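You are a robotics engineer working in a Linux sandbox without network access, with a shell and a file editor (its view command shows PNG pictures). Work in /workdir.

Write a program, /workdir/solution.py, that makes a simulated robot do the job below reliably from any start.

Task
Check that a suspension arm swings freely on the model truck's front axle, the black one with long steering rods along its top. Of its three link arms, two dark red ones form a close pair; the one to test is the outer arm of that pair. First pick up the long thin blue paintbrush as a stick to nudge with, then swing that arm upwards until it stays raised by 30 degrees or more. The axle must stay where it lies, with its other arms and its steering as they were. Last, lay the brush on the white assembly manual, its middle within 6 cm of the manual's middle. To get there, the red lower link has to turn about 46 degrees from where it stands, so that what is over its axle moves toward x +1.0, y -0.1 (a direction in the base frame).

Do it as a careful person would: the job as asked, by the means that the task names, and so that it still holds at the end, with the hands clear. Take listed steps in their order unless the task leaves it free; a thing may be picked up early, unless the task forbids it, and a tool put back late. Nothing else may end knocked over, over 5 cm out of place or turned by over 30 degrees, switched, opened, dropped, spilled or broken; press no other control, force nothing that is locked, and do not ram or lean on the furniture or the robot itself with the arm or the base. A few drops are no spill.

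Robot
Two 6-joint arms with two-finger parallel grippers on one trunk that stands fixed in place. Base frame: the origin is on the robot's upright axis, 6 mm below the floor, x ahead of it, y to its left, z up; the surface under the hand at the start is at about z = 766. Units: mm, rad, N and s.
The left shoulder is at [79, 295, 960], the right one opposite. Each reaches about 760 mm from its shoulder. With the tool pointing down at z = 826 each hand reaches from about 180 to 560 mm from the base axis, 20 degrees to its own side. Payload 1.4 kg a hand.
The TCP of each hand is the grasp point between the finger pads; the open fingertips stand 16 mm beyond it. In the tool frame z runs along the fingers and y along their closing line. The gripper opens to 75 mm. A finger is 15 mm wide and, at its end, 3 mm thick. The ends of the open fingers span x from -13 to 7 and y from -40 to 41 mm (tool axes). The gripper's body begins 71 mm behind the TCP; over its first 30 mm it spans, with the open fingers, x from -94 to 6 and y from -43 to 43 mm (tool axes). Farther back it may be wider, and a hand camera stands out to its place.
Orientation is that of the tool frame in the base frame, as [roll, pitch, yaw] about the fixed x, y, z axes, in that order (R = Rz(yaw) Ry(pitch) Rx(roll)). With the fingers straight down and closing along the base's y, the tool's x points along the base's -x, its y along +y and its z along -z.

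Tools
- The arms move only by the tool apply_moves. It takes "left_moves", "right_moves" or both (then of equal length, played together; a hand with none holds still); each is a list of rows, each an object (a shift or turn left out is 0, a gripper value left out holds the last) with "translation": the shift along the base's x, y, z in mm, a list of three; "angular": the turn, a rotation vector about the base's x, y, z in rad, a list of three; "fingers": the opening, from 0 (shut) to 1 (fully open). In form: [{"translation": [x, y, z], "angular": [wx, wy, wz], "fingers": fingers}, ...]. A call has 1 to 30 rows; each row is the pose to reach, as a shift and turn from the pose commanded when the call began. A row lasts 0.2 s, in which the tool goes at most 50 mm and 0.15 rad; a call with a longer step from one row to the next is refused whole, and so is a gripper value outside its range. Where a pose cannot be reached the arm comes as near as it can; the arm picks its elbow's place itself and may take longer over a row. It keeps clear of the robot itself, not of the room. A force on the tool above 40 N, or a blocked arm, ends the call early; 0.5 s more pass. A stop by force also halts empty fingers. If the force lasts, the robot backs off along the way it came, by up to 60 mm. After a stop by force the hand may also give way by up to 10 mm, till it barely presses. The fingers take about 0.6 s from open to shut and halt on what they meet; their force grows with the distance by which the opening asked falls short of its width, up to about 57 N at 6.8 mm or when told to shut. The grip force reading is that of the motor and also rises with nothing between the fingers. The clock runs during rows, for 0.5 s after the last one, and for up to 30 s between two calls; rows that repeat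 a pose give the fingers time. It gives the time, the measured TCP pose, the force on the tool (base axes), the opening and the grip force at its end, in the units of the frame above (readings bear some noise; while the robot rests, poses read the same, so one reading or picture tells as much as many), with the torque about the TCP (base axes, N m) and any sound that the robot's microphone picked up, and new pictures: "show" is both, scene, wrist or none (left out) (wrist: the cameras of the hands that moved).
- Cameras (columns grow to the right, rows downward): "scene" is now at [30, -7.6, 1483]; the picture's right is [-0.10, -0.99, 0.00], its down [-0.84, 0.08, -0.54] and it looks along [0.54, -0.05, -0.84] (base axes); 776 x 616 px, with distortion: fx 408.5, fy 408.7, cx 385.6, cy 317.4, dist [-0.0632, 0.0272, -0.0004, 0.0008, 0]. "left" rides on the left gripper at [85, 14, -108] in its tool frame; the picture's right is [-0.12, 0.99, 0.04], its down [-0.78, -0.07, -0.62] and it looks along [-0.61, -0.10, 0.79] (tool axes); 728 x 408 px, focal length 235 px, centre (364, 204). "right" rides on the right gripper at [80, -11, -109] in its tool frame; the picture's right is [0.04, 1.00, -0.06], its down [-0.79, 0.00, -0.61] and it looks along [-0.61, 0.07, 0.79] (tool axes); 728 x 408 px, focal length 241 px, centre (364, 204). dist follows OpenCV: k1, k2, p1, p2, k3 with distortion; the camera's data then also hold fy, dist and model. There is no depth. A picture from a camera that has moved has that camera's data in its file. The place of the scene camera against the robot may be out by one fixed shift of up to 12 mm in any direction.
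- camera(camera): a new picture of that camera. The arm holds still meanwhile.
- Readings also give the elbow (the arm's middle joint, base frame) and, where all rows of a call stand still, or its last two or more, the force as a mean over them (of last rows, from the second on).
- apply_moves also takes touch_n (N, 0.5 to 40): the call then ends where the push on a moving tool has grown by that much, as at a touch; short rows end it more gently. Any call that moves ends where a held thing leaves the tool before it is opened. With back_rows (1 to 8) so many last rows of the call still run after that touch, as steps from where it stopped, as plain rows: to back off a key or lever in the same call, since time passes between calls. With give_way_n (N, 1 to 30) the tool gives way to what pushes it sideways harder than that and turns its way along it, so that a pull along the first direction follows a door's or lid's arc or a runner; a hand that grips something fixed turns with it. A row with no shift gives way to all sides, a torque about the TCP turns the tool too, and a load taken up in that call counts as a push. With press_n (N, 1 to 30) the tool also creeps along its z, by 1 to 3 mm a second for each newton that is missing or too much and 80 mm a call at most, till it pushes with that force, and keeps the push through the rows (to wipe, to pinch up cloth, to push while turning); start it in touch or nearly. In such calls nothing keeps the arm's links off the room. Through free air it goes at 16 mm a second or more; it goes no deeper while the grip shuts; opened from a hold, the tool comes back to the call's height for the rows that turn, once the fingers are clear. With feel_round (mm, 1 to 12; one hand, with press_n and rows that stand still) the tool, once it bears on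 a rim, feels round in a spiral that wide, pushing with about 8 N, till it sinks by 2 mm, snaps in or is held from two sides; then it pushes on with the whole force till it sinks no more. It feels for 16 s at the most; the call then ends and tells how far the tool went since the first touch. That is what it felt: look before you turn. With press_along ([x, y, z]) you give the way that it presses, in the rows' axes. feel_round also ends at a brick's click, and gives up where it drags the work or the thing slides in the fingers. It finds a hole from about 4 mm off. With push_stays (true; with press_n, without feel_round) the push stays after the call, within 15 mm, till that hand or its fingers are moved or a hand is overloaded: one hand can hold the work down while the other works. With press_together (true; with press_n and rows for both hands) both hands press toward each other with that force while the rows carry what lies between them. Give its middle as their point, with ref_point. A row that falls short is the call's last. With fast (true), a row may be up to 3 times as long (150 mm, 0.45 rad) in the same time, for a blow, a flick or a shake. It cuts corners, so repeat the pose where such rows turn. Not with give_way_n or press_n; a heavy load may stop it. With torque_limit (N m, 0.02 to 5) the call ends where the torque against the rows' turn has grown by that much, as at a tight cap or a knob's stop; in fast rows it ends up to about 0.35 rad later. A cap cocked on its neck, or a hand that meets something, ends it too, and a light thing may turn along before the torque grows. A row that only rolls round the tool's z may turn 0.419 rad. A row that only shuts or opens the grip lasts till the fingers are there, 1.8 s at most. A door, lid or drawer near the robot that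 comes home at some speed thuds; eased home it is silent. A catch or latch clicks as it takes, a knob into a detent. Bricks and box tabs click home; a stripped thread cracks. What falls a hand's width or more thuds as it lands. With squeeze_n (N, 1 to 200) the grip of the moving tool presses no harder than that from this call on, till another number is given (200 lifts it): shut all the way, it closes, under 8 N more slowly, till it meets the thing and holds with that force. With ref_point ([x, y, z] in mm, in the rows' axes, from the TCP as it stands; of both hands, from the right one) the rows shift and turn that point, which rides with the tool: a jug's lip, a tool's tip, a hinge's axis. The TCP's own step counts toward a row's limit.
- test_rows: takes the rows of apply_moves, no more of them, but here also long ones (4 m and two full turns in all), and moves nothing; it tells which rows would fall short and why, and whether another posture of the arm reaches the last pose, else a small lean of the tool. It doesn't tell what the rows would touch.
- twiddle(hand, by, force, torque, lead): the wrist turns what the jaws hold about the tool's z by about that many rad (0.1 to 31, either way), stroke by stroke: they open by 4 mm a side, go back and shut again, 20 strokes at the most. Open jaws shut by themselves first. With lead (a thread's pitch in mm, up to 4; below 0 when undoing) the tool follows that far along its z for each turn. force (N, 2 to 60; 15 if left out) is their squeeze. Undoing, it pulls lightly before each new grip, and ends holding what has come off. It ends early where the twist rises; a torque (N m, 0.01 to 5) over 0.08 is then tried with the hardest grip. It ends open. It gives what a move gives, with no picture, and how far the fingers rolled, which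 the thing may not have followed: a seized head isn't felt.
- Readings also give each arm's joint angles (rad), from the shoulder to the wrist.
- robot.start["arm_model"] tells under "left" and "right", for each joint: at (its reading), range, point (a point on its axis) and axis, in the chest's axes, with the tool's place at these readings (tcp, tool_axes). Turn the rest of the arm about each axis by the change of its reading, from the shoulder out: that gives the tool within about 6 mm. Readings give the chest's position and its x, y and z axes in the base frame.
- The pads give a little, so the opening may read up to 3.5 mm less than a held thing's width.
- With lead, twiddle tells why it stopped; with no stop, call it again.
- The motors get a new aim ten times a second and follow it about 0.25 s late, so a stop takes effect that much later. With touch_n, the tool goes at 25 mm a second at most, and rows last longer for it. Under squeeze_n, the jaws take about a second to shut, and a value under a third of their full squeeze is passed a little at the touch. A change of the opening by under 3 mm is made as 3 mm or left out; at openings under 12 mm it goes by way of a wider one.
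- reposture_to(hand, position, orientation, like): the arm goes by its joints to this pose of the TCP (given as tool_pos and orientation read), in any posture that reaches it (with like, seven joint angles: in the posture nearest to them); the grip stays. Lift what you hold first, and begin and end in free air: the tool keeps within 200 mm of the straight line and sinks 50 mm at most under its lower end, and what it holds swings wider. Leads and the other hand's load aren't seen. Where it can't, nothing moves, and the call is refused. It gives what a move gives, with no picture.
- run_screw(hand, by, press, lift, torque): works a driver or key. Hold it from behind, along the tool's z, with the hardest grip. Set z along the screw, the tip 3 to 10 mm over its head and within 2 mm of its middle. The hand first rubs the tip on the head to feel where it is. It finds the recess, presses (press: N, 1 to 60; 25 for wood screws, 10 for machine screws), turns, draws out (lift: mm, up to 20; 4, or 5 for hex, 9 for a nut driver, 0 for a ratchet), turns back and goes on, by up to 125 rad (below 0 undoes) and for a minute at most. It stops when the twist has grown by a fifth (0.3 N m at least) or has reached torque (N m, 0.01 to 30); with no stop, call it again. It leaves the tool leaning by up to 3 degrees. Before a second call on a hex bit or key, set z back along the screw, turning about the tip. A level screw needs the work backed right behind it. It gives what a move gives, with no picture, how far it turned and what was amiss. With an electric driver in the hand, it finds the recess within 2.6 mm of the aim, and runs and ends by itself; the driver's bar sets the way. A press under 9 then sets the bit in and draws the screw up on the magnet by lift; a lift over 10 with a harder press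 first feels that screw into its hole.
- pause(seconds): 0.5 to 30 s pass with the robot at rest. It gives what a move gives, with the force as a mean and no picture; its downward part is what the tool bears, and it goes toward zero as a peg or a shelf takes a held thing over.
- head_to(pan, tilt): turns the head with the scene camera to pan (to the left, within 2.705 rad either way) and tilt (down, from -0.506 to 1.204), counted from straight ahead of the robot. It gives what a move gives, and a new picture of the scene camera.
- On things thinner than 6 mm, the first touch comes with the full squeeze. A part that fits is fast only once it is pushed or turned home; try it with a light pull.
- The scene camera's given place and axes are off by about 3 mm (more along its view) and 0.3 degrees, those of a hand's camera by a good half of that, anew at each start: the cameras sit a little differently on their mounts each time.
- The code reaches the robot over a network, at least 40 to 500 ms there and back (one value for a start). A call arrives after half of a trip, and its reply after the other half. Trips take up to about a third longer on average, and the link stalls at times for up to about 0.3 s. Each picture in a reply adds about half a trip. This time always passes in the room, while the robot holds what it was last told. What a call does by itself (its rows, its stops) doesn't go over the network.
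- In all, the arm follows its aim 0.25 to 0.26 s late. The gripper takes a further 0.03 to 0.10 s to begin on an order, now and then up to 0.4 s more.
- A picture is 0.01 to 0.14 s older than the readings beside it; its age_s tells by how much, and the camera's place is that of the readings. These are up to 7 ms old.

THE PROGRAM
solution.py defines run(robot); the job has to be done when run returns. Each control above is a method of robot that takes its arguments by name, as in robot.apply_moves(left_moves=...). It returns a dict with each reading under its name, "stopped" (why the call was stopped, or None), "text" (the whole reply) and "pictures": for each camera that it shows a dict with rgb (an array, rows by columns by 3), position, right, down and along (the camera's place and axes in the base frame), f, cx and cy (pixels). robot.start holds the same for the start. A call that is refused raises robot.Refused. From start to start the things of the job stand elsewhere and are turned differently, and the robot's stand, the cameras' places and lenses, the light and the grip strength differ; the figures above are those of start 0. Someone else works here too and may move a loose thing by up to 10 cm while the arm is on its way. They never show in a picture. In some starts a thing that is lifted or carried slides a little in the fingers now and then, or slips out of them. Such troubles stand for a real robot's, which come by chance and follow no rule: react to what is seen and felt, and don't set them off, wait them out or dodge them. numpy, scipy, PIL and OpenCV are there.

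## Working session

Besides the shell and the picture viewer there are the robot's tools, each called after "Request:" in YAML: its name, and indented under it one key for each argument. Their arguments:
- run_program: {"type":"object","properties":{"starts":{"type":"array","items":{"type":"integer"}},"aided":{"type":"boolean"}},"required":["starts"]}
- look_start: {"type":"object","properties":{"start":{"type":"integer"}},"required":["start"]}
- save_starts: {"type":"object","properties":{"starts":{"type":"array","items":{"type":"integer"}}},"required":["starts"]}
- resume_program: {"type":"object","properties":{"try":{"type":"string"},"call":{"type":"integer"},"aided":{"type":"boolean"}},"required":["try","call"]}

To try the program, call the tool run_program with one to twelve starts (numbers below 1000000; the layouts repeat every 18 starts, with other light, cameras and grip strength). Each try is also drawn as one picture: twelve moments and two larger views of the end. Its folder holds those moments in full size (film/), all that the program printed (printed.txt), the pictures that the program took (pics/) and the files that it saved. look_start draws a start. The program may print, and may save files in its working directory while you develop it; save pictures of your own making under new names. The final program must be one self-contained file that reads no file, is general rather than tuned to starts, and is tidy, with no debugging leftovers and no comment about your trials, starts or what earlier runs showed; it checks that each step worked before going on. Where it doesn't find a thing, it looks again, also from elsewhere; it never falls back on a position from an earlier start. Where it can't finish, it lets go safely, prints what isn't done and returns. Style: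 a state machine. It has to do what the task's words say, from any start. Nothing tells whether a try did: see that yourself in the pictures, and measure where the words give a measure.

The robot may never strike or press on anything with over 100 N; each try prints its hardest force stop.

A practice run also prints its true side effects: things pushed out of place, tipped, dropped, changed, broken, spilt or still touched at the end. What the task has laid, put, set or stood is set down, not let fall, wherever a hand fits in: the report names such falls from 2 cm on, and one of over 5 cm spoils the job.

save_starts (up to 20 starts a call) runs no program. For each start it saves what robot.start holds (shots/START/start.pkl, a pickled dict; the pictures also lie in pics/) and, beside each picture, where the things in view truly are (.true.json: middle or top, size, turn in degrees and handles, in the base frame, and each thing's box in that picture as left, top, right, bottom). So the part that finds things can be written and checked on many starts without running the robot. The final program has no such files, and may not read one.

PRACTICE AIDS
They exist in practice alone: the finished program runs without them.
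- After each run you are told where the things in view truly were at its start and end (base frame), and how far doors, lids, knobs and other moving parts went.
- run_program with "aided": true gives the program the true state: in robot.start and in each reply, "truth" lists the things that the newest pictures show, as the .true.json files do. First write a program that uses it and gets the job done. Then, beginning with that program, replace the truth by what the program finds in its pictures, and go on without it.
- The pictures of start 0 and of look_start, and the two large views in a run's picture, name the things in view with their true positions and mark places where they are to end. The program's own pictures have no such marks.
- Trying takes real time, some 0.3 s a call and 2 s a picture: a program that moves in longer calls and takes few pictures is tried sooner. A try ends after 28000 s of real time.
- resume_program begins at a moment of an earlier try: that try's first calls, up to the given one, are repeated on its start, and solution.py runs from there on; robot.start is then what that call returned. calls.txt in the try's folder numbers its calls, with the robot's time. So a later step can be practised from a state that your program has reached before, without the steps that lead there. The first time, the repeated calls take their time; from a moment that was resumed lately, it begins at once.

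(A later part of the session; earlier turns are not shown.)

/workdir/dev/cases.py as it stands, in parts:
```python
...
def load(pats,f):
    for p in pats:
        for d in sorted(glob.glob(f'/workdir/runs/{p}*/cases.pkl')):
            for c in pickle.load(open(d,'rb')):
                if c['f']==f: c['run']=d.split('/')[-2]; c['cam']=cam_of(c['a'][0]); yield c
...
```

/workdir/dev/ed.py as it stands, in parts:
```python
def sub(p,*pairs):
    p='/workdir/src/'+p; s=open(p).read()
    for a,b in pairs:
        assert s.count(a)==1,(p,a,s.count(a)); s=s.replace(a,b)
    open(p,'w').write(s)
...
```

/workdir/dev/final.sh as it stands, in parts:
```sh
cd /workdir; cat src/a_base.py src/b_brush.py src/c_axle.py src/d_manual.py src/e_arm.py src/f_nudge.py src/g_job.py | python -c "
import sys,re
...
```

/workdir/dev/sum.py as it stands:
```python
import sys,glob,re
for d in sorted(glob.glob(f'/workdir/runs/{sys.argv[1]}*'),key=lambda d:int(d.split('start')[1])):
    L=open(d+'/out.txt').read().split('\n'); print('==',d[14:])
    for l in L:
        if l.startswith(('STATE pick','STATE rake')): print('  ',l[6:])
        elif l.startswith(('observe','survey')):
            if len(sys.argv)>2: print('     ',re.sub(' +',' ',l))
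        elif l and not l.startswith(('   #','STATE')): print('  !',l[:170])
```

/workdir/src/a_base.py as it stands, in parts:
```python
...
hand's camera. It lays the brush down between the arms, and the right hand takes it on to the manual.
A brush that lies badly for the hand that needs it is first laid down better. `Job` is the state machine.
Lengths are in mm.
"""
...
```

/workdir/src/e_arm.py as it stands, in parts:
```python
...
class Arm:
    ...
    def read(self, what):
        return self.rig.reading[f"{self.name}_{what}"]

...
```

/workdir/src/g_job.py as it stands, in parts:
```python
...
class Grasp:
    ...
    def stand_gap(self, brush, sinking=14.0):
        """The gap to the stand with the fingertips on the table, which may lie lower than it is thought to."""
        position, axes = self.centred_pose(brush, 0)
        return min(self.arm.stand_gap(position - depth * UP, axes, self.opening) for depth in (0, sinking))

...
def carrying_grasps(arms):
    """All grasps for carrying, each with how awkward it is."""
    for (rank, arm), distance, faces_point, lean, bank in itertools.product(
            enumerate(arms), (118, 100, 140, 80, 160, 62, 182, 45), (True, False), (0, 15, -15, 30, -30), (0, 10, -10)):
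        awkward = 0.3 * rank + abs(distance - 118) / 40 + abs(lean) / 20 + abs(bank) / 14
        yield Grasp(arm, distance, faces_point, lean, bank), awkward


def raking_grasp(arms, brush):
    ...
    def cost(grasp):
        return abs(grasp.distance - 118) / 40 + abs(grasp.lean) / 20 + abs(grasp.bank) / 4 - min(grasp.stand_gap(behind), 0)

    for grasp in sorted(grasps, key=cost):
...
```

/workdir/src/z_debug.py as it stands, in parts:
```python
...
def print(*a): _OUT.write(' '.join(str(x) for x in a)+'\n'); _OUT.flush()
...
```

```bash
cd /workdir && cat > dev/slips.py <<'E'
import pickle,glob,re,sys,numpy as np
for f in sorted(sum([glob.glob(f'/workdir/runs/{p}*/log.pkl') for p in sys.argv[1:]],[])):
    L=pickle.load(open(f,'rb')); out=open(f[:-7]+'out.txt').read().split('\n')
    g={}; cur=''
    for l in out:
        if l.startswith('STATE pick_up'): cur=l[14:]
        elif l.startswith('STATE'): cur=''
        m=re.match(r'\s+#(\d+)',l)
        if m: g[int(m[1])]=cur
    for i,(c,a,r) in enumerate(L[:-1]):
        for n in ('left','right'):
            rows=a.get(n+'_moves')
            if rows and rows[0].get('fingers')==0 and g.get(i-1) and r[n+'_tool_pos'][2]<795:
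                nx=L[i+1][2]
                print(f[14:-8],i,g[i-1][:44].ljust(44),'w',r[n+'_grip_width'],'Fz',r[n+'_contact_force'][2],'dz %.1f'%(r[n+'_tool_pos'][2]-L[i-1][2][n+'_tool_pos'][2]),'->',nx.get(n+'_grip_width'),'SLIP' if nx.get(n+'_grip_width',9)<1.2 or r[n+'_grip_width']<1.2 else '')
E
python dev/slips.py 02 03 > /tmp/s.txt; wc -l /tmp/s.txt; grep SLIP /tmp/s.txt; grep ^032 /tmp/s.txt
```

```text
104 /tmp/s.txt
020_start79 12 left d20 False lean 0 -10 op36  brush [175.8 w 0.0 Fz 4.8 dz 0.4 -> 18.0 SLIP
025_start1011 51 left d66 True lean 20 0.0 op36 stick brush [ w 4.6 Fz 8.0 dz -0.3 -> 0.0 SLIP
030_start1011 17 left d160 True lean 0 42 op18  brush [170.9  w 0.0 Fz 2.5 dz -5.6 -> 17.8 SLIP
030_start1011 54 left d20 False lean -15 -42 op18  brush [159 w 0.0 Fz 1.3 dz -5.1 -> 17.8 SLIP
030_start1011 76 left d20 False lean -15 -42 op18  brush [165 w 0.0 Fz 2.2 dz -4.3 -> 17.8 SLIP
030_start1011 111 left d20 False lean -15 -42 op18  brush [159 w 0.0 Fz 2.9 dz -5.3 -> 17.8 SLIP
032_start14 146 left d81 True lean 14 0.0 op36 stick brush [ w 6.0 Fz 3.7 dz -0.4 -> 0.0 SLIP
032_start3 78 left d80 False lean 0 -10 op36  brush [196.8 w 5.9 Fz 5.9 dz -2.0 -> 0.0 SLIP
032_start0 16 right d118 True lean 0 0 op36  brush [ 230.7 w 8.3 Fz 16.6 dz 0.0 -> 8.1 
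032_start0 40 left d118 False lean 0 -10 op36  brush [210. w 7.8 Fz 6.1 dz -2.4 -> 7.8 
032_start0 57 left d118 False lean 0 0 op36  brush [291.4  w 7.3 Fz 4.9 dz -0.2 -> 7.3 
032_start0 84 left d118 False lean 0 -10 op36  brush [210. w 7.5 Fz 4.8 dz -2.3 -> 7.3 
032_start0 101 left d118 False lean 0 0 op36  brush [289.8  w 8.1 Fz 3.7 dz -0.4 -> 7.8 
032_start0 127 left d118 False lean 0 -10 op36  brush [217. w 7.8 Fz 6.9 dz -2.6 -> 7.8 
032_start0 144 left d118 False lean 0 0 op36  brush [290.6  w 7.8 Fz 5.2 dz -0.3 -> 7.8 
032_start0 179 left d118 False lean 0 0 op36  brush [256.7  w 7.8 Fz 5.7 dz -0.4 -> 7.8 
032_start14 21 right d118 False lean 0 0 op36  brush [ 220. w 8.1 Fz 8.2 dz -0.3 -> 8.1 
032_start14 48 right d118 False lean 0 10 op36  brush [200. w 8.1 Fz 4.8 dz -2.2 -> 8.1 
032_start14 65 left d118 True lean 0 0 op36  brush [296.3   w 7.8 Fz 5.9 dz 0.0 -> 7.8 
032_start14 92 left d140 True lean 0 -10 op36  brush [203.6 w 8.4 Fz 3.2 dz -1.9 -> 8.4 
032_start14 109 left d118 True lean 0 0 op36  brush [296.4   w 7.9 Fz 6.2 dz -0.2 -> 7.9 
032_start14 146 left d81 True lean 14 0.0 op36 stick brush [ w 6.0 Fz 3.7 dz -0.4 -> 0.0 SLIP
032_start14 158 left d81 True lean 14 0.0 op36 stick brush [ w 5.8 Fz 4.1 dz -0.3 -> 5.8 
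032_start14 176 left d118 True lean 0 0 op36  brush [301.4   w 8.0 Fz 5.4 dz -0.3 -> 8.0 
032_start14 203 left d81 True lean 20 0.0 op36 stick brush [ w 6.0 Fz 8.1 dz -0.4 -> 6.0 
032_start3 12 right d118 True lean 0 0 op36  brush [223.4  w 7.6 Fz 5.1 dz -0.2 -> 7.6 
032_start3 36 left d118 False lean 0 -10 op36  brush [213. w 7.6 Fz 4.1 dz -2.0 -> 7.6 
032_start3 54 left d118 False lean 0 0 op36  brush [279.5  w 7.8 Fz 5.0 dz -0.2 -> 7.8 
032_start3 78 left d80 False lean 0 -10 op36  brush [196.8 w 5.9 Fz 5.9 dz -2.0 -> 0.0 SLIP
032_start3 90 left d100 False lean 0 0 op36  brush [209.4  w 7.0 Fz 9.3 dz -0.3 -> 7.0 
032_start3 107 left d118 False lean 0 0 op36  brush [279.   w 7.8 Fz 6.8 dz -0.4 -> 7.6 
032_start3 141 left d118 False lean 15 0 op36  brush [212.1 w 7.8 Fz 6.2 dz -0.3 -> 7.8 
032_start3 158 left d118 False lean 0 0 op36  brush [280.   w 7.8 Fz 6.7 dz -0.1 -> 7.8 
032_start3 182 right d45 False lean 15 -10 op36  brush [171 w 3.8 Fz 11.4 dz -2.8 -> 3.8 
032_start7 17 left d45 False lean 0 -10 op36  brush [186.3 w 4.5 Fz 6.4 dz -1.5 -> 4.5 
032_start7 47 left d118 False lean 15 0 op36  brush [234.3 w 8.1 Fz 6.8 dz -0.1 -> 8.1 
032_start7 74 left d83 True lean 20 0.0 op36 stick brush [ w 5.9 Fz 7.9 dz -0.3 -> 5.9 
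032_start7 93 left d118 True lean 0 0 op36  brush [297.    w 8.1 Fz 6.0 dz 0.1 -> 8.1 
032_start7 118 left d118 True lean 0 -10 op36  brush [213.7 w 7.6 Fz 4.0 dz -1.7 -> 7.6 
032_start7 135 left d118 True lean 0 0 op36  brush [294.6   w 7.6 Fz 5.1 dz -0.3 -> 7.6 
032_start7 175 right d118 False lean 0 0 op36  brush [266.5 w 8.4 Fz 10.2 dz -0.5 -> 8.4 
032_start7 192 left d118 True lean 0 0 op36  brush [292.1   w 7.6 Fz 5.5 dz 0.0 -> 7.6 
032_start7 240 right d118 False lean 0 0 op36  brush [226.3 w 8.4 Fz 8.2 dz -0.5 -> 8.4 
```

```bash
cd /workdir && python - <<'E'
import sys; sys.path.insert(0,'dev')
from ed import *
sub('a_base.py',('''A brush that lies badly for the hand that needs it is first laid down better. `Job` is the state machine.
Lengths are in mm.''','''A brush that lies badly for the hand that needs it is first laid down better, and one that lies too close to the
robot's stand is raked out with the fingertips. `Job` is the state machine. Lengths are in mm.'''))
sub('g_job.py',('''    for (rank, arm), distance, faces_point, lean, bank in itertools.product(
            enumerate(arms), (118, 100, 140, 80, 160, 62, 182, 45), (True, False), (0, 15, -15, 30, -30), (0, 10, -10)):
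''','''    distances, leans, banks = (118, 100, 140, 80, 160, 62, 182, 45), (0, 15, -15, 30, -30), (0, 10, -10)
    for (rank, arm), distance, faces_point, lean, bank in itertools.product(
            enumerate(arms), distances, (True, False), leans, banks):
'''),('''        return abs(grasp.distance - 118) / 40 + abs(grasp.lean) / 20 + abs(grasp.bank) / 4 - min(grasp.stand_gap(behind), 0)
''','''        falls_short = max(-grasp.stand_gap(behind), 0.0)
        return falls_short + abs(grasp.distance - 118) / 40 + abs(grasp.lean) / 20 + abs(grasp.bank) / 4
'''))
E
bash dev/final.sh; bash dev/mk.sh src/f_nudge.py src/g_job.py
```

```text
used once: []
lines 1419 long []
[]
```

Request:
run_program:
  starts: [7,3,2,1011]
  aided: true

```text
start 7: the program ran to its end; ended at 194 s after 108 calls; force stops 0; side effects: none; picture: runs/033_start7/film.png
truly, at the start (base frame, mm): grease brush middle [183.0, 44.0, 757.0], turned 113.0 degrees; red lower link middle [493.0, 282.0, 760.0], turned to -0.8 degrees (shut 0.0, open 53.0); assembly manual middle [537.0, -230.0, 755.0], turned 86.0 degrees; link bracket middle [502.0, -51.0, 757.0], turned -29.0 degrees; loop strap middle [526.0, 31.0, 798.0], turned to -0.0 degrees (shut 0.0, open 75.0); loop strap length middle [532.0, 41.0, 805.0], turned to -0.0 degrees (shut 0.0, open 75.0); loop strap length middle [537.0, 50.0, 809.0], turned to -0.0 degrees (shut 0.0, open 75.0); hook strap middle [563.0, 8.0, 830.0], turned to -0.0 degrees (shut 0.0, open 75.0); hook strap length middle [560.0, 13.0, 815.0], turned to -0.0 degrees (shut 0.0, open 75.0); hook strap length middle [556.0, 20.0, 798.0], turned to -0.0 degrees (shut 0.0, open 75.0); hook strap length middle [554.0, 24.0, 784.0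], turned to -0.0 degrees (shut 0.0, open 75.0); red upper link middle [495.0, 257.0, 769.0], turned to -0.6 degrees (shut 0.0, open 55.0); hook strap length middle [554.0, 27.0, 772.0], turned to -0.0 degrees (shut 0.0, open 75.0); front lower link middle [493.0, 220.0, 767.0], turned to -0.7 degrees (shut 0.0, open 45.0); hex bit middle [472.0, 383.0, 765.0], turned 23.0 degrees; drag link middle [559.0, 214.0, 801.0], turned to 0.4 degrees (shut 0.0, open -70.0)
truly, at the end (base frame, mm): grease brush middle [550.0, -223.0, 762.0], turned 131.0 degrees; red lower link middle [514.0, 280.0, 800.0], turned to 51.9 degrees (shut 0.0, open 53.0); assembly manual middle [537.0, -230.0, 755.0], turned 86.0 degrees; steering wheel middle [402.0, -675.0, 899.0], turned to -0.0 degrees (shut 0.0, open 35.0); bind button middle [462.0, -556.0, 770.0], slid to -0.0 (shut 0.0, open 2.0); receiver box middle [473.0, -529.0, 778.0], turned -134.0 degrees; hex bit middle [472.0, 383.0, 765.0], turned 23.0 degrees; hex bit middle [483.0, 388.0, 765.0], turned 23.0 degrees; servo horn middle [520.0, -411.0, 795.0], turned to 25.0 degrees (shut 0.0, open 90.0); hex bit middle [493.0, 394.0, 765.0], turned 23.0 degrees; radio transmitter middle [444.0, -703.0, 859.0], turned -156.0 degrees; tool case middle [509.0, 429.0, 762.0], turned -157.0 degrees; tool case lid middle [506.0, 428.0, 757.0], turned to 0.2 degrees (shut 0.0, open 100.0); spare servo middle [511.0, -410.0, 771.0], turned -47.0 degrees; hex bit middle [505.0, 397.0, 765.0], turned 23.0 degrees; hex bit middle [515.0, 402.0, 765.0], turned 23.0 degrees
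truly, parts that move: red lower link turns from 0 (shut) to 53 (open) degrees: -0.8 at the start, -0.8 to 51.9 on the way, 51.9 at the end; loop strap turns from 0 (shut) to 75 (open) degrees: -0 at the start, -0 to -0 on the way, -0 at the end; loop strap length turns from 0 (shut) to 75 (open) degrees: -0 at the start, -0 to -0 on the way, -0 at the end; loop strap length turns from 0 (shut) to 75 (open) degrees: -0 at the start, -0 to -0 on the way, -0 at the end; hook strap turns from 0 (shut) to 75 (open) degrees: -0 at the start, -0 to -0 on the way, -0 at the end; hook strap length turns from 0 (shut) to 75 (open) degrees: -0 at the start, -0 to -0 on the way, -0 at the end; hook strap length turns from 0 (shut) to 75 (open) degrees: -0 at the start, -0 to -0 on the way, -0 at the end; hook strap length turns from 0 (shut) to 75 (open) degrees: -0 at the start, -0 to -0 on the way, -0 at the end

start 3: the program ran to its end; ended at 189 s after 94 calls; force stops 0; side effects: none; picture: runs/033_start3/film.png
truly, at the start (base frame, mm): grease brush middle [226.0, 38.0, 767.0], turned 84.0 degrees; red lower link middle [461.0, 348.0, 770.0], turned to -0.8 degrees (shut 0.0, open 53.0); assembly manual middle [537.0, -153.0, 765.0], turned -172.0 degrees; red upper link middle [465.0, 323.0, 779.0], turned to -0.6 degrees (shut 0.0, open 55.0); front lower link middle [467.0, 287.0, 777.0], turned to -0.6 degrees (shut 0.0, open 45.0); right steering knuckle middle [529.0, 393.0, 783.0], turned to 0.0 degrees (shut 0.0, open 32.0); right front stub shaft middle [527.0, 409.0, 779.0], turned to 0.0 degrees (shut 0.0, open 360.0); tie rod middle [537.0, 306.0, 806.0], turned to -0.0 degrees (shut 0.0, open 33.0); drag link middle [533.0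, 287.0, 811.0], turned to 0.4 degrees (shut 0.0, open -70.0); front axle middle [525.0, 307.0, 780.0], turned 91.0 degrees; servo plug middle [451.0, 201.0, 766.0], turned -3.0 degrees; tool case middle [554.0, 502.0, 772.0], turned -79.0 degrees; tool case lid middle [553.0, 499.0, 767.0], turned to 0.2 degrees (shut 0.0, open 100.0); left steering knuckle middle [531.0, 221.0, 783.0], turned to 0.0 degrees (shut 0.0, open 32.0); bit handle middle [552.0, 539.0, 780.0], turned 101.0 degrees; hex bit middle [592.0, 453.0, 776.0], turned 101.0 degrees
truly, at the end (base frame, mm): grease brush middle [534.0, -144.0, 772.0], turned -81.0 degrees; red lower link middle [477.0, 348.0, 806.0], turned to 44.9 degrees (shut 0.0, open 53.0); assembly manual middle [537.0, -153.0, 765.0], turned -172.0 degrees; steering wheel middle [488.0, -615.0, 909.0], turned to -0.0 degrees (shut 0.0, open 35.0); receiver box middle [488.0, -433.0, 788.0], turned -105.0 degrees; red upper link middle [465.0, 323.0, 779.0], turned to -0.9 degrees (shut 0.0, open 55.0); radio transmitter middle [533.0, -591.0, 869.0], turned -94.0 degrees; throttle trigger middle [531.0, -616.0, 864.0], turned to -0.0 degrees (shut 0.0, open 22.0); right front stub shaft middle [527.0, 409.0, 779.0], turned to 0.0 degrees (shut 0.0, open 360.0); right steering knuckle middle [529.0, 393.0, 783.0], turned to 0.1 degrees (shut 0.0, open 32.0); front lower link middle [467.0, 287.0, 776.0], turned to -0.9 degrees (shut 0.0, open 45.0); tool case middle [554.0, 502.0, 772.0], turned -79.0 degrees; tool case lid middle [553.0, 499.0, 767.0], turned to 0.2 degrees (shut 0.0, open 100.0); bit handle middle [552.0, 539.0, 780.0], turned 101.0 degrees; upper case spine middle [541.0, 572.0, 770.0], turned to 0.2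 degrees (shut 0.0, open 100.0); tie rod middle [537.0, 306.0, 806.0], turned to -0.1 degrees (shut 0.0, open 33.0)
truly, parts that move: red lower link turns from 0 (shut) to 53 (open) degrees: -0.8 at the start, -0.8 to 44.9 on the way, 44.9 at the end; red upper link turns from 0 (shut) to 55 (open) degrees: -0.6 at the start, -0.9 to -0.6 on the way, -0.9 at the end; front lower link turns from 0 (shut) to 45 (open) degrees: -0.6 at the start, -0.9 to -0.6 on the way, -0.9 at the end; right steering knuckle turns from 0 (shut) to 32 (open) degrees: 0 at the start, 0 to 0.1 on the way, 0.1 at the end; right front stub shaft turns from 0 (shut) to 360 (open) degrees: 0 at the start, 0 to 0 on the way, 0 at the end; tie rod turns from 0 (shut) to 33 (open) degrees: -0 at the start, -0.1 to -0 on the way, -0.1 at the end; drag link turns from 0 (shut) to -70 (open) degrees: 0.4 at the start, 0.4 to 0.6 on the way, 0.6 at the end; tool case lid turns from 0 (shut) to 100 (open) degrees: 0.2 at the start, 0.2 to 0.2 on the way, 0.2 at the end

start 2: the program ran to its end; ended at 232 s after 106 calls; force stops 0; side effects: none; picture: runs/033_start2/film.png
truly, at the start (base frame, mm): grease brush middle [254.0, 111.0, 762.0], turned -111.0 degrees; red lower link middle [424.0, 327.0, 765.0], turned to -0.8 degrees (shut 0.0, open 53.0); assembly manual middle [464.0, -162.0, 760.0], turned 1.0 degrees; tool case middle [416.0, 458.0, 766.0], turned -76.0 degrees; tool case lid middle [416.0, 455.0, 762.0], turned to 0.2 degrees (shut 0.0, open 100.0); bit handle middle [413.0, 491.0, 773.0], turned 104.0 degrees; hex bit middle [446.0, 438.0, 769.0], turned 104.0 degrees; hex bit middle [449.0, 428.0, 769.0], turned 104.0 degrees; hex bit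 middle [445.0, 449.0, 769.0], turned 104.0 degrees; hex bit middle [442.0, 459.0, 769.0], turned 104.0 degrees; hex bit middle [453.0, 417.0, 769.0], turned 104.0 degrees; hex bit middle [440.0, 470.0, 769.0], turned 104.0 degrees; red upper link middle [431.0, 302.0, 775.0], turned to -0.6 degrees (shut 0.0, open 55.0); upper case spine middle [401.0, 520.0, 764.0], turned to 0.2 degrees (shut 0.0, open 100.0); right front stub shaft middle [485.0, 394.0, 774.0], turned to 0.0 degrees (shut 0.0, open 360.0); right steering knuckle middle [488.0, 378.0, 778.0], turned to 0.0 degrees (shut 0.0, open 32.0)
truly, at the end (base frame, mm): grease brush middle [467.0, -161.0, 766.0], turned -91.0 degrees; red lower link middle [441.0, 329.0, 802.0], turned to 46.0 degrees (shut 0.0, open 53.0); assembly manual middle [464.0, -162.0, 760.0], turned 1.0 degrees; bit handle middle [413.0, 491.0, 773.0], turned 104.0 degrees; upper case spine middle [401.0, 520.0, 764.0], turned to 0.2 degrees (shut 0.0, open 100.0); tool case middle [416.0, 458.0, 766.0], turned -76.0 degrees; tool case lid middle [416.0, 455.0, 762.0], turned to 0.2 degrees (shut 0.0, open 100.0); hex bit middle [440.0, 470.0, 769.0], turned 104.0 degrees; hex bit middle [442.0, 459.0, 769.0], turned 104.0 degrees; hex bit middle [445.0, 449.0, 769.0], turned 104.0 degrees; hex bit middle [446.0, 438.0, 769.0], turned 104.0 degrees; hex bit middle [449.0, 428.0, 769.0], turned 104.0 degrees; hex bit middle [453.0, 417.0, 769.0], turned 104.0 degrees; radio switch middle [534.0, -603.0, 943.0], turned to -24.0 degrees (shut -24.0, open 24.0); right front stub shaft middle [485.0, 394.0, 774.0], turned to 0.0 degrees (shut 0.0, open 360.0); red upper link middle [431.0, 302.0, 774.0], turned to -1.0 degrees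 (shut 0.0, open 55.0)
truly, parts that move: red lower link turns from 0 (shut) to 53 (open) degrees: -0.8 at the start, -0.8 to 46 on the way, 46 at the end; tool case lid turns from 0 (shut) to 100 (open) degrees: 0.2 at the start, 0.2 to 0.2 on the way, 0.2 at the end; red upper link turns from 0 (shut) to 55 (open) degrees: -0.6 at the start, -1 to -0.6 on the way, -1 at the end; upper case spine turns from 0 (shut) to 100 (open) degrees: 0.2 at the start, 0.2 to 0.2 on the way, 0.2 at the end; right front stub shaft turns from 0 (shut) to 360 (open) degrees: 0 at the start, 0 to 0 on the way, 0 at the end; right steering knuckle turns from 0 (shut) to 32 (open) degrees: 0 at the start, 0 to 0.1 on the way, 0.1 at the end; loop strap length turns from 0 (shut) to 75 (open) degrees: -0 at the start, -0.1 to -0 on the way, -0 at the end; radio switch turns from -24 (shut) to 24 (open) degrees: -24 at the start, -24 to -24 on the way, -24 at the end

start 1011: the program ran to its end; ended at 177 s after 100 calls; force stops 0; side effects: none; picture: runs/033_start1011/film.png
truly, at the start (base frame, mm): grease brush middle [226.0, 38.0, 767.0], turned 84.0 degrees; red lower link middle [461.0, 348.0, 770.0], turned to -0.8 degrees (shut 0.0, open 53.0); assembly manual middle [537.0, -153.0, 765.0], turned -172.0 degrees; red upper link middle [465.0, 323.0, 779.0], turned to -0.6 degrees (shut 0.0, open 55.0); front lower link middle [467.0, 287.0, 777.0], turned to -0.6 degrees (shut 0.0, open 45.0); drag link middle [533.0, 287.0, 811.0], turned to 0.4 degrees (shut 0.0, open -70.0); tie rod middle [537.0, 306.0, 806.0], turned to -0.0 degrees (shut 0.0, open 33.0); front axle middle [525.0, 307.0, 780.0], turned 91.0 degrees; right steering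 knuckle middle [529.0, 393.0, 783.0], turned to 0.0 degrees (shut 0.0, open 32.0); servo plug middle [451.0, 201.0, 766.0], turned -3.0 degrees; right front stub shaft middle [527.0, 409.0, 779.0], turned to 0.0 degrees (shut 0.0, open 360.0); link bracket middle [447.0, 56.0, 767.0], turned -49.0 degrees; left steering knuckle middle [531.0, 221.0, 783.0], turned to 0.0 degrees (shut 0.0, open 32.0); left front stub shaft middle [530.0, 205.0, 779.0], turned to 0.0 degrees (shut 0.0, open 360.0); servo lead middle [455.0, 144.0, 766.0]; loop strap length middle [514.0, 92.0, 818.0], turned to -0.0 degrees (shut 0.0, open 75.0)
truly, at the end (base frame, mm): grease brush middle [529.0, -156.0, 772.0], turned -82.0 degrees; red lower link middle [477.0, 348.0, 807.0], turned to 45.7 degrees (shut 0.0, open 53.0); assembly manual middle [537.0, -153.0, 765.0], turned -172.0 degrees; steering wheel middle [488.0, -615.0, 909.0], turned to -0.0 degrees (shut 0.0, open 35.0); radio switch middle [522.0, -571.0, 948.0], turned to -24.0 degrees (shut -24.0, open 24.0); bind button middle [492.0, -462.0, 780.0], slid to -0.0 (shut 0.0, open 2.0); receiver box middle [488.0, -433.0, 788.0], turned -105.0 degrees; radio transmitter middle [533.0, -591.0, 869.0], turned -94.0 degrees; red upper link middle [465.0, 322.0, 779.0], turned to -0.9 degrees (shut 0.0, open 55.0); throttle trigger middle [531.0, -616.0, 864.0], turned to -0.0 degrees (shut 0.0, open 22.0); right front stub shaft middle [526.0, 409.0, 779.0], turned to 0.0 degrees (shut 0.0, open 360.0); right steering knuckle middle [528.0, 393.0, 783.0], turned to 0.1 degrees (shut 0.0, open 32.0); front lower link middle [467.0, 286.0, 776.0], turned to -0.9 degrees (shut 0.0, open 45.0); tool case middle [554.0,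 502.0, 772.0], turned -79.0 degrees; tool case lid middle [553.0, 499.0, 767.0], turned to 0.2 degrees (shut 0.0, open 100.0); bit handle middle [552.0, 539.0, 780.0], turned 101.0 degrees
truly, parts that move: red lower link turns from 0 (shut) to 53 (open) degrees: -0.8 at the start, -0.8 to 45.7 on the way, 45.7 at the end; red upper link turns from 0 (shut) to 55 (open) degrees: -0.6 at the start, -0.9 to -0.6 on the way, -0.9 at the end; front lower link turns from 0 (shut) to 45 (open) degrees: -0.6 at the start, -0.9 to -0.6 on the way, -0.9 at the end; drag link turns from 0 (shut) to -70 (open) degrees: 0.4 at the start, 0.4 to 0.6 on the way, 0.6 at the end; tie rod turns from 0 (shut) to 33 (open) degrees: -0 at the start, -0.1 to -0 on the way, -0.1 at the end; right steering knuckle turns from 0 (shut) to 32 (open) degrees: 0 at the start, 0 to 0.1 on the way, 0.1 at the end; right front stub shaft turns from 0 (shut) to 360 (open) degrees: 0 at the start, 0 to 0 on the way, 0 at the end; left steering knuckle turns from 0 (shut) to 32 (open) degrees: 0 at the start, 0 to 0.1 on the way, 0.1 at the end
```

```bash
cd /workdir && python dev/sum.py 033; python dev/sum.py 033_start7 v; cat src/c_axle.py
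```

```text
== 033_start2
   pick_up left d60 True lean 20 0.0 op36 stick brush [252.1 114.  768.7] -111
  ! raise_link: the left arm was stopped: stopped in row 11 (left hand): the held thing left the tool; the commanded pose is now the measured one
   pick_up left d60 True lean 20 0.0 op36 stick brush [306.8 154.7 762.7] -79
  ! raise_link: the left arm was stopped: stopped in row 19 (left hand): the held thing left the tool; the commanded pose is now the measured one
   pick_up left d60 True lean 20 0.0 op36 stick brush [286.8 218.7 763. ] 7
   pick_up right d118 False lean 0 0 op36  brush [288.3  11.  764.3] -81
  ! Done: the arm stays raised by 47 degrees, and the brush lies 9 mm from the manual's middle.
== 033_start3
   pick_up right d118 True lean 0 0 op36  brush [223.4  48.8 768.7] 83
   pick_up left d76 True lean 20 0.0 op36 stick brush [282.2 150.7 769.5] -48
   pick_up right d118 False lean 0 0 op36  brush [285.1  14.  768.5] -77
  ! Done: the arm stays raised by 46 degrees, and the brush lies 7 mm from the manual's middle.
== 033_start7
   pick_up left d45 False lean 0 -10 op36  brush [186.3  50.6 768.7] 112
   pick_up left d83 True lean 20 0.0 op36 stick brush [293.3 143.  764.1] -87
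  ! raise_link: the left arm was stopped: stopped in row 6 (left hand): the held thing left the tool; the commanded pose is now the measured one
   pick_up left d83 True lean 20 0.0 op36 stick brush [299. 162. 760.] -74
   pick_up right d118 False lean 0 0 op36  brush [301.3  27.3 759.5] -77
  ! Done: the arm stays raised by 53 degrees, and the brush lies 18 mm from the manual's middle.
== 033_start1011
   pick_up right d118 True lean 0 0 op36  brush [215.4  38.6 768.7] 83
   pick_up left d66 True lean 20 0.0 op36 stick brush [272.5 141.2 769.6] -49
   pick_up right d118 False lean 0 0 op36  brush [271.3   8.1 768.5] -77
  ! Done: the arm stays raised by 43 degrees, and the brush lies 6 mm from the manual's middle.
== 033_start7
   pick_up left d45 False lean 0 -10 op36  brush [186.3  50.6 768.7] 112
   pick_up left d83 True lean 20 0.0 op36 stick brush [293.3 143.  764.1] -87
  ! raise_link: the left arm was stopped: stopped in row 6 (left hand): the held thing left the tool; the commanded pose is now the measured one
   pick_up left d83 True lean 20 0.0 op36 stick brush [299. 162. 760.] -74
      survey tip [-16.4 -38.3 87. ] slope 27 raised 0.1 out 82.5 TRUE tip [ -9.6 -32.8 71.5] slope 34 raised 0.0
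      observe tip [-62.2 -11.4 50.6] slope 46 raised 0.1 out 81.2 TRUE tip [-57.5 -2.1 39. ] slope 52 raised 0.0
      observe tip [-56.9 0.2 25.5] slope 44 raised 0.1 out 81.3 TRUE tip [-52.9 9.1 14. ] slope 51 raised 0.0
      observe tip [-48.1 13.9 2.2] slope 27 raised 0.1 out 81.3 TRUE tip [-48.5 14. -2. ] slope 25 raised 0.0
      observe tip [-49.6 6.5 1.6] slope 25 raised 0.1 out 81.3 TRUE tip [-50.8 6.5 -1.5] slope 23 raised 0.0
      observe tip [-49.7 -1.3 1. ] slope 25 raised 0.1 out 83.3 TRUE tip [-51.8 1.5 -1.5] slope 23 raised 0.0
      observe tip [-50.1 -1.2 14.4] slope 24 raised 14.4 out 83.0 TRUE tip [-50. 1.8 10.5] slope 22 raised 14.9
      observe tip [-44.1 0.5 29.6] slope 24 raised 34.2 out 82.7 TRUE tip [-42.4 1.5 25. ] slope 22 raised 34.9
      observe tip [-35.1 -2.2 36.5] slope 25 raised 51.0 out 82.7 TRUE tip [-33.4 -1.5 32. ] slope 23 raised 52.7
      survey tip [-27.3 -49.7 121.6] slope 9 raised 51.4 out 82.7 TRUE tip [-23.9 -48.6 114.5] slope 7 raised 52.7
   pick_up right d118 False lean 0 0 op36  brush [301.3  27.3 759.5] -77
  ! Done: the arm stays raised by 53 degrees, and the brush lies 18 mm from the manual's middle.

# --------------------------------------------------------------------------- seeing the axle
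# The axle's frame: origin on the table under the tested link's hinge, x from the link's free end
# toward the axle tube, y along the hinge away from the other links, z up.

HINGE = np.array([0.0, 0.0, 7.0])
LINK_RANGE = -4.0, 54.0                                             # degrees, from the table to its stop
OUTER_RED = np.array([[-15.5, 0.8, 7.4], [-59.5, 2.9, 8.5]])        # the red part of the tested link, lying down
INNER_RED = np.array([[-17.0, -27.9, 25.1], [-51.5, -22.1, 16.8]])
BLACK_LINK = np.array([[-14.0, -73.0, 9.5], [-68.0, -49.3, 19.0]])
AXLE_TUBE = np.array([[16.5, 50.0, 17.0], [16.5, -129.0, 17.0]])
STEERING_RODS = np.array([[23.0, 40.0, 46.0], [23.0, -119.0, 46.0]])
BRASS_COVER = np.array([24.0, -40.0, 29.0])


@dataclass
class Axle:
    """Where the axle's frame lies, and by how many degrees the tested link is raised."""
    origin: np.ndarray
    axes: np.ndarray
    raised: float = 0.0

    def world(self, points):
        return self.origin + np.asarray(points, float) @ self.axes.T

    def local(self, points):
        return (np.asarray(points, float) - self.origin) @ self.axes


def swung(points, degrees):
    """Points of the tested link once it is raised by that much."""
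    return HINGE + (np.asarray(points, float) - HINGE) @ turn([0, np.radians(degrees), 0]).T


def redness(rgb):
    red, green, blue = np.moveaxis(rgb, -1, 0)
    return np.maximum(red - 1.25 * green - 0.5 * np.abs(green - blue), 0.0)


def match_axle(camera, covers, yaws, raised):
    """Of the axles with their brass cover at these places and so turned, the one that fits the picture best."""
    smooth = cv2.GaussianBlur(camera.rgb, (0, 0), 0.7)
    grey = smooth.mean(axis=2)
    layers = np.dstack([grey, np.minimum(3 * redness(smooth) / (grey + 15), 1.0)])
    rods = [(swung(OUTER_RED, raised), 8), (INNER_RED, 8), (BLACK_LINK, 8), (STEERING_RODS, 11), (AXLE_TUBE, 14)]
    lines = []
    for rod, clear in rods:
        side = unit(np.cross(rod[1] - rod[0], UP)) * clear
        lines += [np.linspace(*rod, 8) + offset for offset in (0, side, -side)]
    best, best_score = None, -np.inf
    for yaw in yaws:
        axes = turn(UP * np.radians(yaw))
        points = covers[:, None] + (np.concatenate(lines) - BRASS_COVER) @ axes.T
        shape = (len(covers), len(rods), 3, 8)
        grey, red = np.moveaxis(camera.sample(points, layers).reshape(*shape, 2), -1, 0)
        in_view = camera.sees(points).reshape(shape)[:, :, 0]
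        contrast = (grey[:, :, 1:] - grey[:, :, :1]) / (grey[:, :, 1:] + grey[:, :, :1] + 30)
        dark = (contrast.mean(axis=2) + contrast.min(axis=2)) / 2
        tint = red[:, :2, 0] - red[:, :2, 1:].max(axis=2)
        score = (dark * in_view).mean(axis=2).sum(axis=1) + 0.5 * (tint * in_view[:, :2]).mean(axis=2).sum(axis=1)
        if score.max() > best_score:
            best_score = float(score.max())
            best = Axle(covers[score.argmax()] - axes @ BRASS_COVER, axes, raised)
    return best, best_score


def around(point, reach, step):
    """A level square of points about a point."""
    steps = np.arange(-reach, reach + 0.1, step)
    return grid(point, heading(0), steps, heading(90), steps).reshape(-1, 3)


def search_axle(camera, guess, reach):
    """The best match within `reach` of a guess, and its score."""
    for span, step, yaws in ((reach, 3.0, np.arange(-12, 13, 3)), (3.0, 1.0, np.arange(-3, 4))):
        guess, score = match_axle(camera, around(guess.world(BRASS_COVER), span, step),
                                  azimuth(guess.axes[:, 0]) + yaws, guess.raised)
    return guess, score


def find_axle(camera, table_z, x_range, y_range, raised=0.0):
    """The axle with steering rods and red links, among all things with a brass cover; None if there is none."""
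    points = level_grid(x_range, y_range, table_z + BRASS_COVER[2], 2.0)
    red, green, blue = np.moveaxis(cv2.GaussianBlur(camera.sample(points), (0, 0), 1.0), -1, 0)
    brass = (np.minimum(red, green) > 1.25 * blue + 10) & (green > 0.62 * red) & (red > 0.95 * green)
    best, best_score = None, 1.0
    for blob in blobs(brass, 12):
        if len(blob[0]) < 500:
            rough, _ = match_axle(camera, around(points[blob].mean(axis=0), 9, 3), np.arange(0, 360, 3), raised)
            axle, score = search_axle(camera, rough, 3.0)
            if score > best_score:
                best, best_score = axle, score
    return best


def align_reds(camera, guess, reach, swing):
    """The guess shifted across the view (mm) and with its link swung (degrees), so that both red links lie on red."""
    red = redness(cv2.GaussianBlur(camera.rgb, (0, 0), 1.2))
    red = cv2.GaussianBlur(red / (red + 8), (0, 0), 1.5)
    steps = np.arange(-reach, reach + 0.1)
    shifts = grid(np.zeros(3), camera.axes[:, 0], steps, camera.axes[:, 1], steps).reshape(-1, 3)
    best, best_score = guess, -np.inf
    for raised in np.unique(np.clip(guess.raised + np.arange(-swing, swing + 1, 2), *LINK_RANGE)):
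        rods = np.vstack([np.linspace(*swung(OUTER_RED, raised), 20), np.linspace(*INNER_RED, 16)])
        points = shifts[:, None] + guess.world(rods)
        score = (camera.sample(points, red) * camera.sees(points)).sum(axis=1)
        score -= 0.1 * np.linalg.norm(shifts, axis=1) + 0.01 * abs(raised - guess.raised)
        if score.max() > best_score:
            best, best_score = Axle(guess.origin + shifts[score.argmax()], guess.axes, raised), score.max()
    return best


def distance_to(pixels, first, last):
    """How far pixels are from the line between two others."""
    part = np.clip((pixels - first) @ (last - first) / np.sum((last - first) ** 2), 0, 1)
    return np.linalg.norm(pixels - first - part[..., None] * (last - first), axis=-1)


def red_ends(camera, rod, other):
    """The pixels at the two ends of the red link that is near `rod` rather than `other`, and which are true ends."""
    first, last = camera.project(rod)
    scale = np.linalg.norm(camera.project(rod.mean(axis=0) + camera.axes[:, 0]) - camera.project(rod.mean(axis=0)))
    length = np.linalg.norm(last - first)
    if not (0.4 < scale < 5 and 12 < length < 300):
        return None
    along = (last - first) / length
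    side = np.array([-along[1], along[0]])
    steps, across = np.arange(-16 * scale, length + 16 * scale, 0.5), np.arange(-10 * scale, 10 * scale, 0.5)
    pixels = grid(first, along, steps, side, across).astype(np.float32)
    rgb = cv2.remap(camera.rgb, pixels[..., 0], pixels[..., 1], cv2.INTER_LINEAR)
    smooth, on_brush = cv2.GaussianBlur(rgb, (0, 0), 1.2), blueness(rgb) > 0.2 * (rgb[..., 2] + 20)
    nearer = distance_to(pixels, first, last) < distance_to(pixels, *camera.project(other))
    red = redness(smooth) * nearer
    coloured = np.percentile(red.max(axis=1), 75) > 9
    if not coloured:           # a link that faces away from the light shows only as a dark line on the mat
        dark = ridges(-np.log(smooth[..., 2] + 20), 1, 2 * int(10 * scale) + 1) * nearer * ~on_brush
        red += 8 * np.maximum(dark - 0.4, 0) * ((steps > 0) & (steps < length))[:, None]
    level = np.percentile(red.max(axis=1), 75)
    patches = list(blobs(red > max(0.3 * level, 1.5), 60)) if level > 2.5 else []
    if not patches:
        return None
    rows, columns = max(patches, key=lambda patch: red[patch].sum())
    line = np.polyfit(steps[rows], across[columns], 1, w=np.sqrt(red[rows, columns]))
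    on_rod = np.abs(across - np.polyval(line, steps)[:, None]) < 2.5 * scale
    profile = (red * on_rod).sum(axis=1)
    run = longest_run(profile > 0.5 * np.median(profile[np.unique(rows)]), gap=int(20 * scale))
    if run is None or steps[run[1]] - steps[run[0]] < 0.4 * length:
        return None
    ends, whole = [], []
    for index, outward in zip(run, (-0.25, 0.25)):
        step = steps[index] + outward
        end = first + along * step + side * np.polyval(line, step)
        inside = np.all(end > 3 * scale) and np.all(end < np.array(camera.rgb.shape[1::-1]) - 3 * scale)
        behind_brush = (on_brush & on_rod)[max(index - 6, 0):index + 7].any()
        ends.append(end)
        whole.append(inside and coloured and not behind_brush and 2 < index < len(steps) - 3)
    return np.array(ends), np.array(whole)


def fit_axle(camera, guess, shift_doubt, turn_doubt, swing_doubt, need_both=False):
    """Fit the axle to the red links in a close picture. The doubts (mm, degrees) weigh the guess."""
    aligned = align_reds(camera, guess, min(4 * shift_doubt, 16), round(1.5 * swing_doubt))
    rods = aligned.world(swung(OUTER_RED, aligned.raised)), aligned.world(INNER_RED)
    outer = red_ends(camera, *rods)
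    inner = red_ends(camera, *rods[::-1]) if camera.sees(rods[1], 10).all() else None
    if outer is None or (need_both and inner is None):
        return None
    pivot = OUTER_RED.mean(axis=0)
    doubts = np.r_[[shift_doubt] * 3, turn_doubt, turn_doubt, 2 * turn_doubt, swing_doubt]

    def changed(change):
        axes = guess.axes @ turn(np.radians(change[3:6]))
        return Axle(guess.world(pivot) + change[:3] - axes @ pivot, axes, guess.raised + change[6])

    def misses(change, trusted):
        axle, result = changed(change), [change / doubts, 3.0 * (1 - np.ravel(trusted))]
        for seen, rod, trust in zip((outer, inner), (swung(OUTER_RED, axle.raised), INNER_RED), (trusted, 1)):
            if seen is not None:
                ends, whole = seen
                expected = camera.project(axle.world(rod))
                along, miss = unit(expected[1] - expected[0]), (expected - ends) / 0.5
                result += [miss @ along * whole * trust, miss @ [-along[1], along[0]]]
        return np.concatenate(result)

    # In dim light the red's ends may be misread, so the fit may leave them out at a price.
    fit = min((least_squares(misses, np.zeros(7), args=(trusted,)) for trusted in itertools.product((1, 0), repeat=2)),
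              key=lambda fit: fit.cost)
    seen = changed(fit.x)
    return seen if fit.cost < 25 and LINK_RANGE[0] - 3 < seen.raised < LINK_RANGE[1] + 5 else None


def measure_axle(camera, guess):
    """The axle and its link's angle in a close picture of both red links, or None."""
    rough, seen = guess, None
    for reach, angles in ((45, (0, 23, 46)), (0, range(0, 55, 3))):
        rough, score = max((search_axle(camera, replace(rough, raised=raised), reach) for raised in angles),
                           key=lambda match: match[1])
    if score < 1.3:
        return None
    if guess.raised < 3 and rough.raised < 10:         # most likely the link still lies on the table
        seen = fit_axle(camera, replace(rough, raised=0.0), 12.0, 3.0, 1.0, need_both=True)
    return seen or fit_axle(camera, rough, 12.0, 3.0, 6.0, need_both=True)
```

```bash
cd /workdir && grep -h -B7 -A2 "left the tool" runs/033_*/out.txt | cut -c1-215; grep -n "def pick_up" -A18 dev/src_v1/g_job.py;  grep -n "def carry" -A8 dev/src_v1/g_job.py; grep -c "left the tool\|slipped" runs/0{19,2,3}*/out.txt | grep -v ":0"; ls -d runs/0{19,2,3}* | wc -l; grep -l "left the tool\|slipped" runs/024*/printed.txt runs/023*/printed.txt
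```

```text
   #11 l t 27.3 at [267.4 165.  771.5] err [0.2 0.3 7.8] [ 0.  -0.2 -0.1] F [-1.8, 0.6, 9.8] w 36.0 0.3 B [254.0, 111.0, 762.0] yaw -111.0 z [757.0, 767.0] L -0.8 [475.0, 330.0, 764.0] -0.1
   #12 pic left
   #13 l t 29.4 at [267.6 165.2 771.5] err [0.2 0.2 8. ] [-0.  -0.1  0. ] F [-2.2, -0.9, 8.3] w 36.0 0.1 B [254.0, 111.0, 762.0] yaw -111.0 z [757.0, 767.0] L -0.8 [475.0, 330.0, 764.0] -0.1
   #15 l t 33.5 at [266.4 166.5 811.8] err [ 1.3 -0.8  0.4] [-0.1 -0.1 -0. ] F [-0.2, -0.4, -1.9] w 4.5 54.4 B [251.0, 112.0, 801.0] yaw -111.0 z [796.0, 806.0] L -0.8 [475.0, 330.0, 764.0] -0.1
STATE raise_link
   #16 pic left
   #17 l t 37.7 at [260.5 197.  820.5] err [-192.9 -119.8  -55.1] [  34.8   28.  -156.5] F [0.0, -0.4, 0.3] w 0.0 40.9 B [305.0, 152.0, 761.0] yaw -80.0 z [750.0, 771.0] L -0.8 [475.0, 330.0, 764.0] -0.1
raise_link: the left arm was stopped: stopped in row 11 (left hand): the held thing left the tool; the commanded pose is now the measured one
STATE recover
STATE look_round
--
   #25 l t 58.1 at [286.5 208.3 772.2] err [0.1 0.1 8.2] [0.2 0.3 0.2] F [-1.2, -0.9, 8.7] w 36.0 0.1 B [305.0, 152.0, 761.0] yaw -80.0 z [750.0, 771.0] L -0.8 [475.0, 330.0, 764.0] -0.1
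   #26 pic left
   #27 l t 60.3 at [286.5 208.3 772.2] err [0. 0. 8.] [0. 0. 0.] F [-0.5, -1.3, 9.3] w 36.0 0.1 B [305.0, 152.0, 761.0] yaw -80.0 z [750.0, 771.0] L -0.8 [475.0, 330.0, 764.0] -0.1
   #29 l t 64.5 at [284.4 206.9 812.5] err [ 0.9 -1.3  0.3] [-0.3 -0.3  0.1] F [1.4, -1.0, -3.8] w 4.2 53.9 B [301.0, 150.0, 800.0] yaw -79.0 z [789.0, 811.0] L -0.8 [475.0, 330.0, 764.0] -0.1
STATE raise_link
   #30 pic left
   #31 l t 70.0 at [232.6 193.3 834.1] err [-224.7 -125.4  -42.1] [ 17.9  16.  -73.4] F [-1.4, -0.4, -0.9] w 0.0 41.5 B [280.0, 211.0, 760.0] yaw 7.0 z [750.0, 770.0] L -0.8 [475.0, 330.0, 764.0] -0.1
raise_link: the left arm was stopped: stopped in row 19 (left hand): the held thing left the tool; the commanded pose is now the measured one
STATE recover
STATE look_round
--
   #30 l t 58.4 at [286.7 157.4 766.4] err [ 1.9 -1.2  7.8] [ 0.7 -0.5 -0.1] F [0.1, -0.7, 5.4] w 36.4 0.1 B [290.0, 140.0, 757.0] yaw -88.0 z [750.0, 763.0] L -0.8 [544.0, 275.0, 759.0] 0.09
   #31 pic left
   #32 l t 59.6 at [286.8 157.6 766.4] err [0.1 0.2 8. ] [ 0.2  0.1 -0.1] F [-1.9, 1.5, 6.4] w 36.4 0.2 B [290.0, 140.0, 757.0] yaw -88.0 z [750.0, 763.0] L -0.8 [544.0, 275.0, 759.0] 0.09
   #34 l t 62.7 at [290.3 157.5 804.1] err [-1.   1.  -2.1] [ 0.4  0.3 -0. ] F [0.1, 0.1, -2.9] w 5.9 58.0 B [298.0, 141.0, 793.0] yaw -90.0 z [786.0, 800.0] L -0.8 [544.0, 275.0, 759.0] 0.09
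STATE raise_link
   #35 pic left
   #36 l t 65.1 at [271.1 178.2 818.4] err [-281.7 -117.3  -70.3] [  30.8   25.5 -116. ] F [-0.2, -0.1, 0.5] w 0.0 40.7 B [294.0, 159.0, 756.0] yaw -76.0 z [749.0, 764.0] L -0.8 [544.0, 275.0, 759.0] 0.09
raise_link: the left arm was stopped: stopped in row 6 (left hand): the held thing left the tool; the commanded pose is now the measured one
STATE recover
STATE look_round
230:    def pick_up(self):
231-        self.picks += 1
232-        if self.picks > MOST_PICKS:
233-            return self.give_up
234-        arm = self.grasp.arm
235-        self.tried.append(self.grasp)
236-        self.park(but=arm)
237-        if not self.straddle():
238-            return self.choose_grasp
239-        arm.grip(0)
240-        if arm.holding:
241-            arm.rise(CARRY_HEIGHT, speed=50, touching=True)
242-        if not arm.holding:
243-            arm.grip(NARROW_OPENING)
244-            raise StepFailed("the fingers have not caught the brush")
245-        self.tried.clear()
246-        return self.raise_link if self.places is None else self.put_down
247-
248-    def straddle(self):
61:    def carry(self, pose):
62-        """Carry the brush low over the table to a pose."""
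63-        ends = self.in_lane(*self.arm.pose), self.in_lane(*pose)
64-        way = [axes for _, axes in self.arm.joint_way(*ends)]
65-        middles = np.linspace(*[position + axes @ self.middle for position, axes in ends], len(way))
66-        self.arm.move(*[(middle - axes @ self.middle, axes) for middle, axes in zip(middles, way)], pose, speed=140)
67-
68-    def first_place(self, places):
69-        """The first of these places where the brush can be laid, and the grasp rolled about the brush for it."""
--
89:def carrying_grasps(arms):
90-    """All grasps for carrying, each with how awkward it is."""
91-    tilts = itertools.product((0, 15, -15, 30, -30), (0, 10, -10, 18, -18, 26, -26))
92-    for (rank, arm), distance, faces_point, (lean, bank) in itertools.product(
93-            enumerate(arms), (118, 100, 140, 80, 160, 62, 182, 45, 200, 32, 20), (True, False), tilts):
94-        awkward = 0.3 * rank + abs(distance - 118) / 40 + abs(lean) / 20 + (bank / 12) ** 2
95-        yield Grasp(arm, distance, faces_point, lean, bank), awkward
96-        yield Grasp(arm, distance, faces_point, lean, bank, NARROW_OPENING), awkward + 2
97-
runs/021_start90/out.txt:1
runs/022_start89/out.txt:1
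runs/025_start1011/out.txt:1
runs/032_start14/out.txt:1
runs/032_start3/out.txt:1
runs/033_start2/out.txt:2
runs/033_start7/out.txt:1
57
runs/023_start1008/printed.txt
```

```bash
cd /workdir && python - <<'E'
import pickle,numpy as np,glob
for f in sorted(glob.glob('/workdir/runs/0*/log.pkl')):
    try: L=pickle.load(open(f,'rb'))
    except Exception: continue
    picks=0; S=[]; held={'left':None,'right':None}
    for i,e in enumerate(L):
        if len(e)!=3 or not isinstance(e[2],dict) or 'left_tool_pos' not in e[2]: continue
        r=e[2]
        for n in held:
            h=1.2<r[n+'_grip_width']<13
            if h and held[n] is None: held[n]=(r['t'],r[n+'_grip_width']); picks+=1
            elif not h and held[n] is not None:
                if r[n+'_grip_width']<1.2: S.append('pick%d after %.1fs w%.1f'%(picks,r['t']-held[n][0],held[n][1]))
                held[n]=None
    if picks: print(f[14:-8],picks,*S,end=' | ' if not S else '\n')
E
```

```text
006_start8 1 | 007_start8 1 | 008_start16 1 pick1 after 1.5s w4.8
008_start8 1 | 009_start8 1 | 009_start9 1 | 011_start10 3 | 011_start16 2 | 011_start9 2 | 015_start13 10 pick4 after 5.6s w4.6 pick5 after 50.9s w4.6 pick6 after 3.5s w4.6
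015_start14 10 pick1 after 2.9s w5.9 pick3 after 3.8s w5.8
015_start2 7 pick5 after 82.0s w4.2
015_start7 6 pick3 after 1.5s w5.9 pick4 after 3.9s w5.9
016_start13 3 | 016_start14 2 | 016_start2 2 | 016_start7 3 | 017_start72 3 | 017_start73 3 | 017_start76 3 | 017_start77 2 | 017_start78 3 | 017_start83 3 | 018_start75 3 | 018_start76 3 | 018_start77 2 | 019_start74 2 | 019_start76 3 | 019_start77 3 | 019_start80 2 | 019_start81 2 | 019_start82 3 | 020_start79 3 | 020_start84 3 | 020_start85 3 | 020_start86 2 | 020_start87 3 | 020_start88 13 | 020_start89 2 | 021_start101 3 | 021_start88 2 | 021_start90 4 pick2 after 5.2s w5.8
021_start91 3 | 021_start96 2 | 022_start74 3 | 022_start79 3 | 022_start80 1 | 022_start81 2 | 022_start89 4 pick2 after 5.0s w5.3
025_start1011 5 pick3 after 1.5s w4.6
025_start1016 2 | 031_start1011 1 | 032_start0 8 | 032_start14 9 pick6 after 1.9s w6.0
032_start3 9 pick4 after 2.2s w5.9
032_start7 9 | 033_start1011 3 | 033_start2 4 pick1 after 6.2s w4.5 pick2 after 7.5s w4.2
033_start3 3 | 033_start7 4 pick2 after 4.0s w5.9
```

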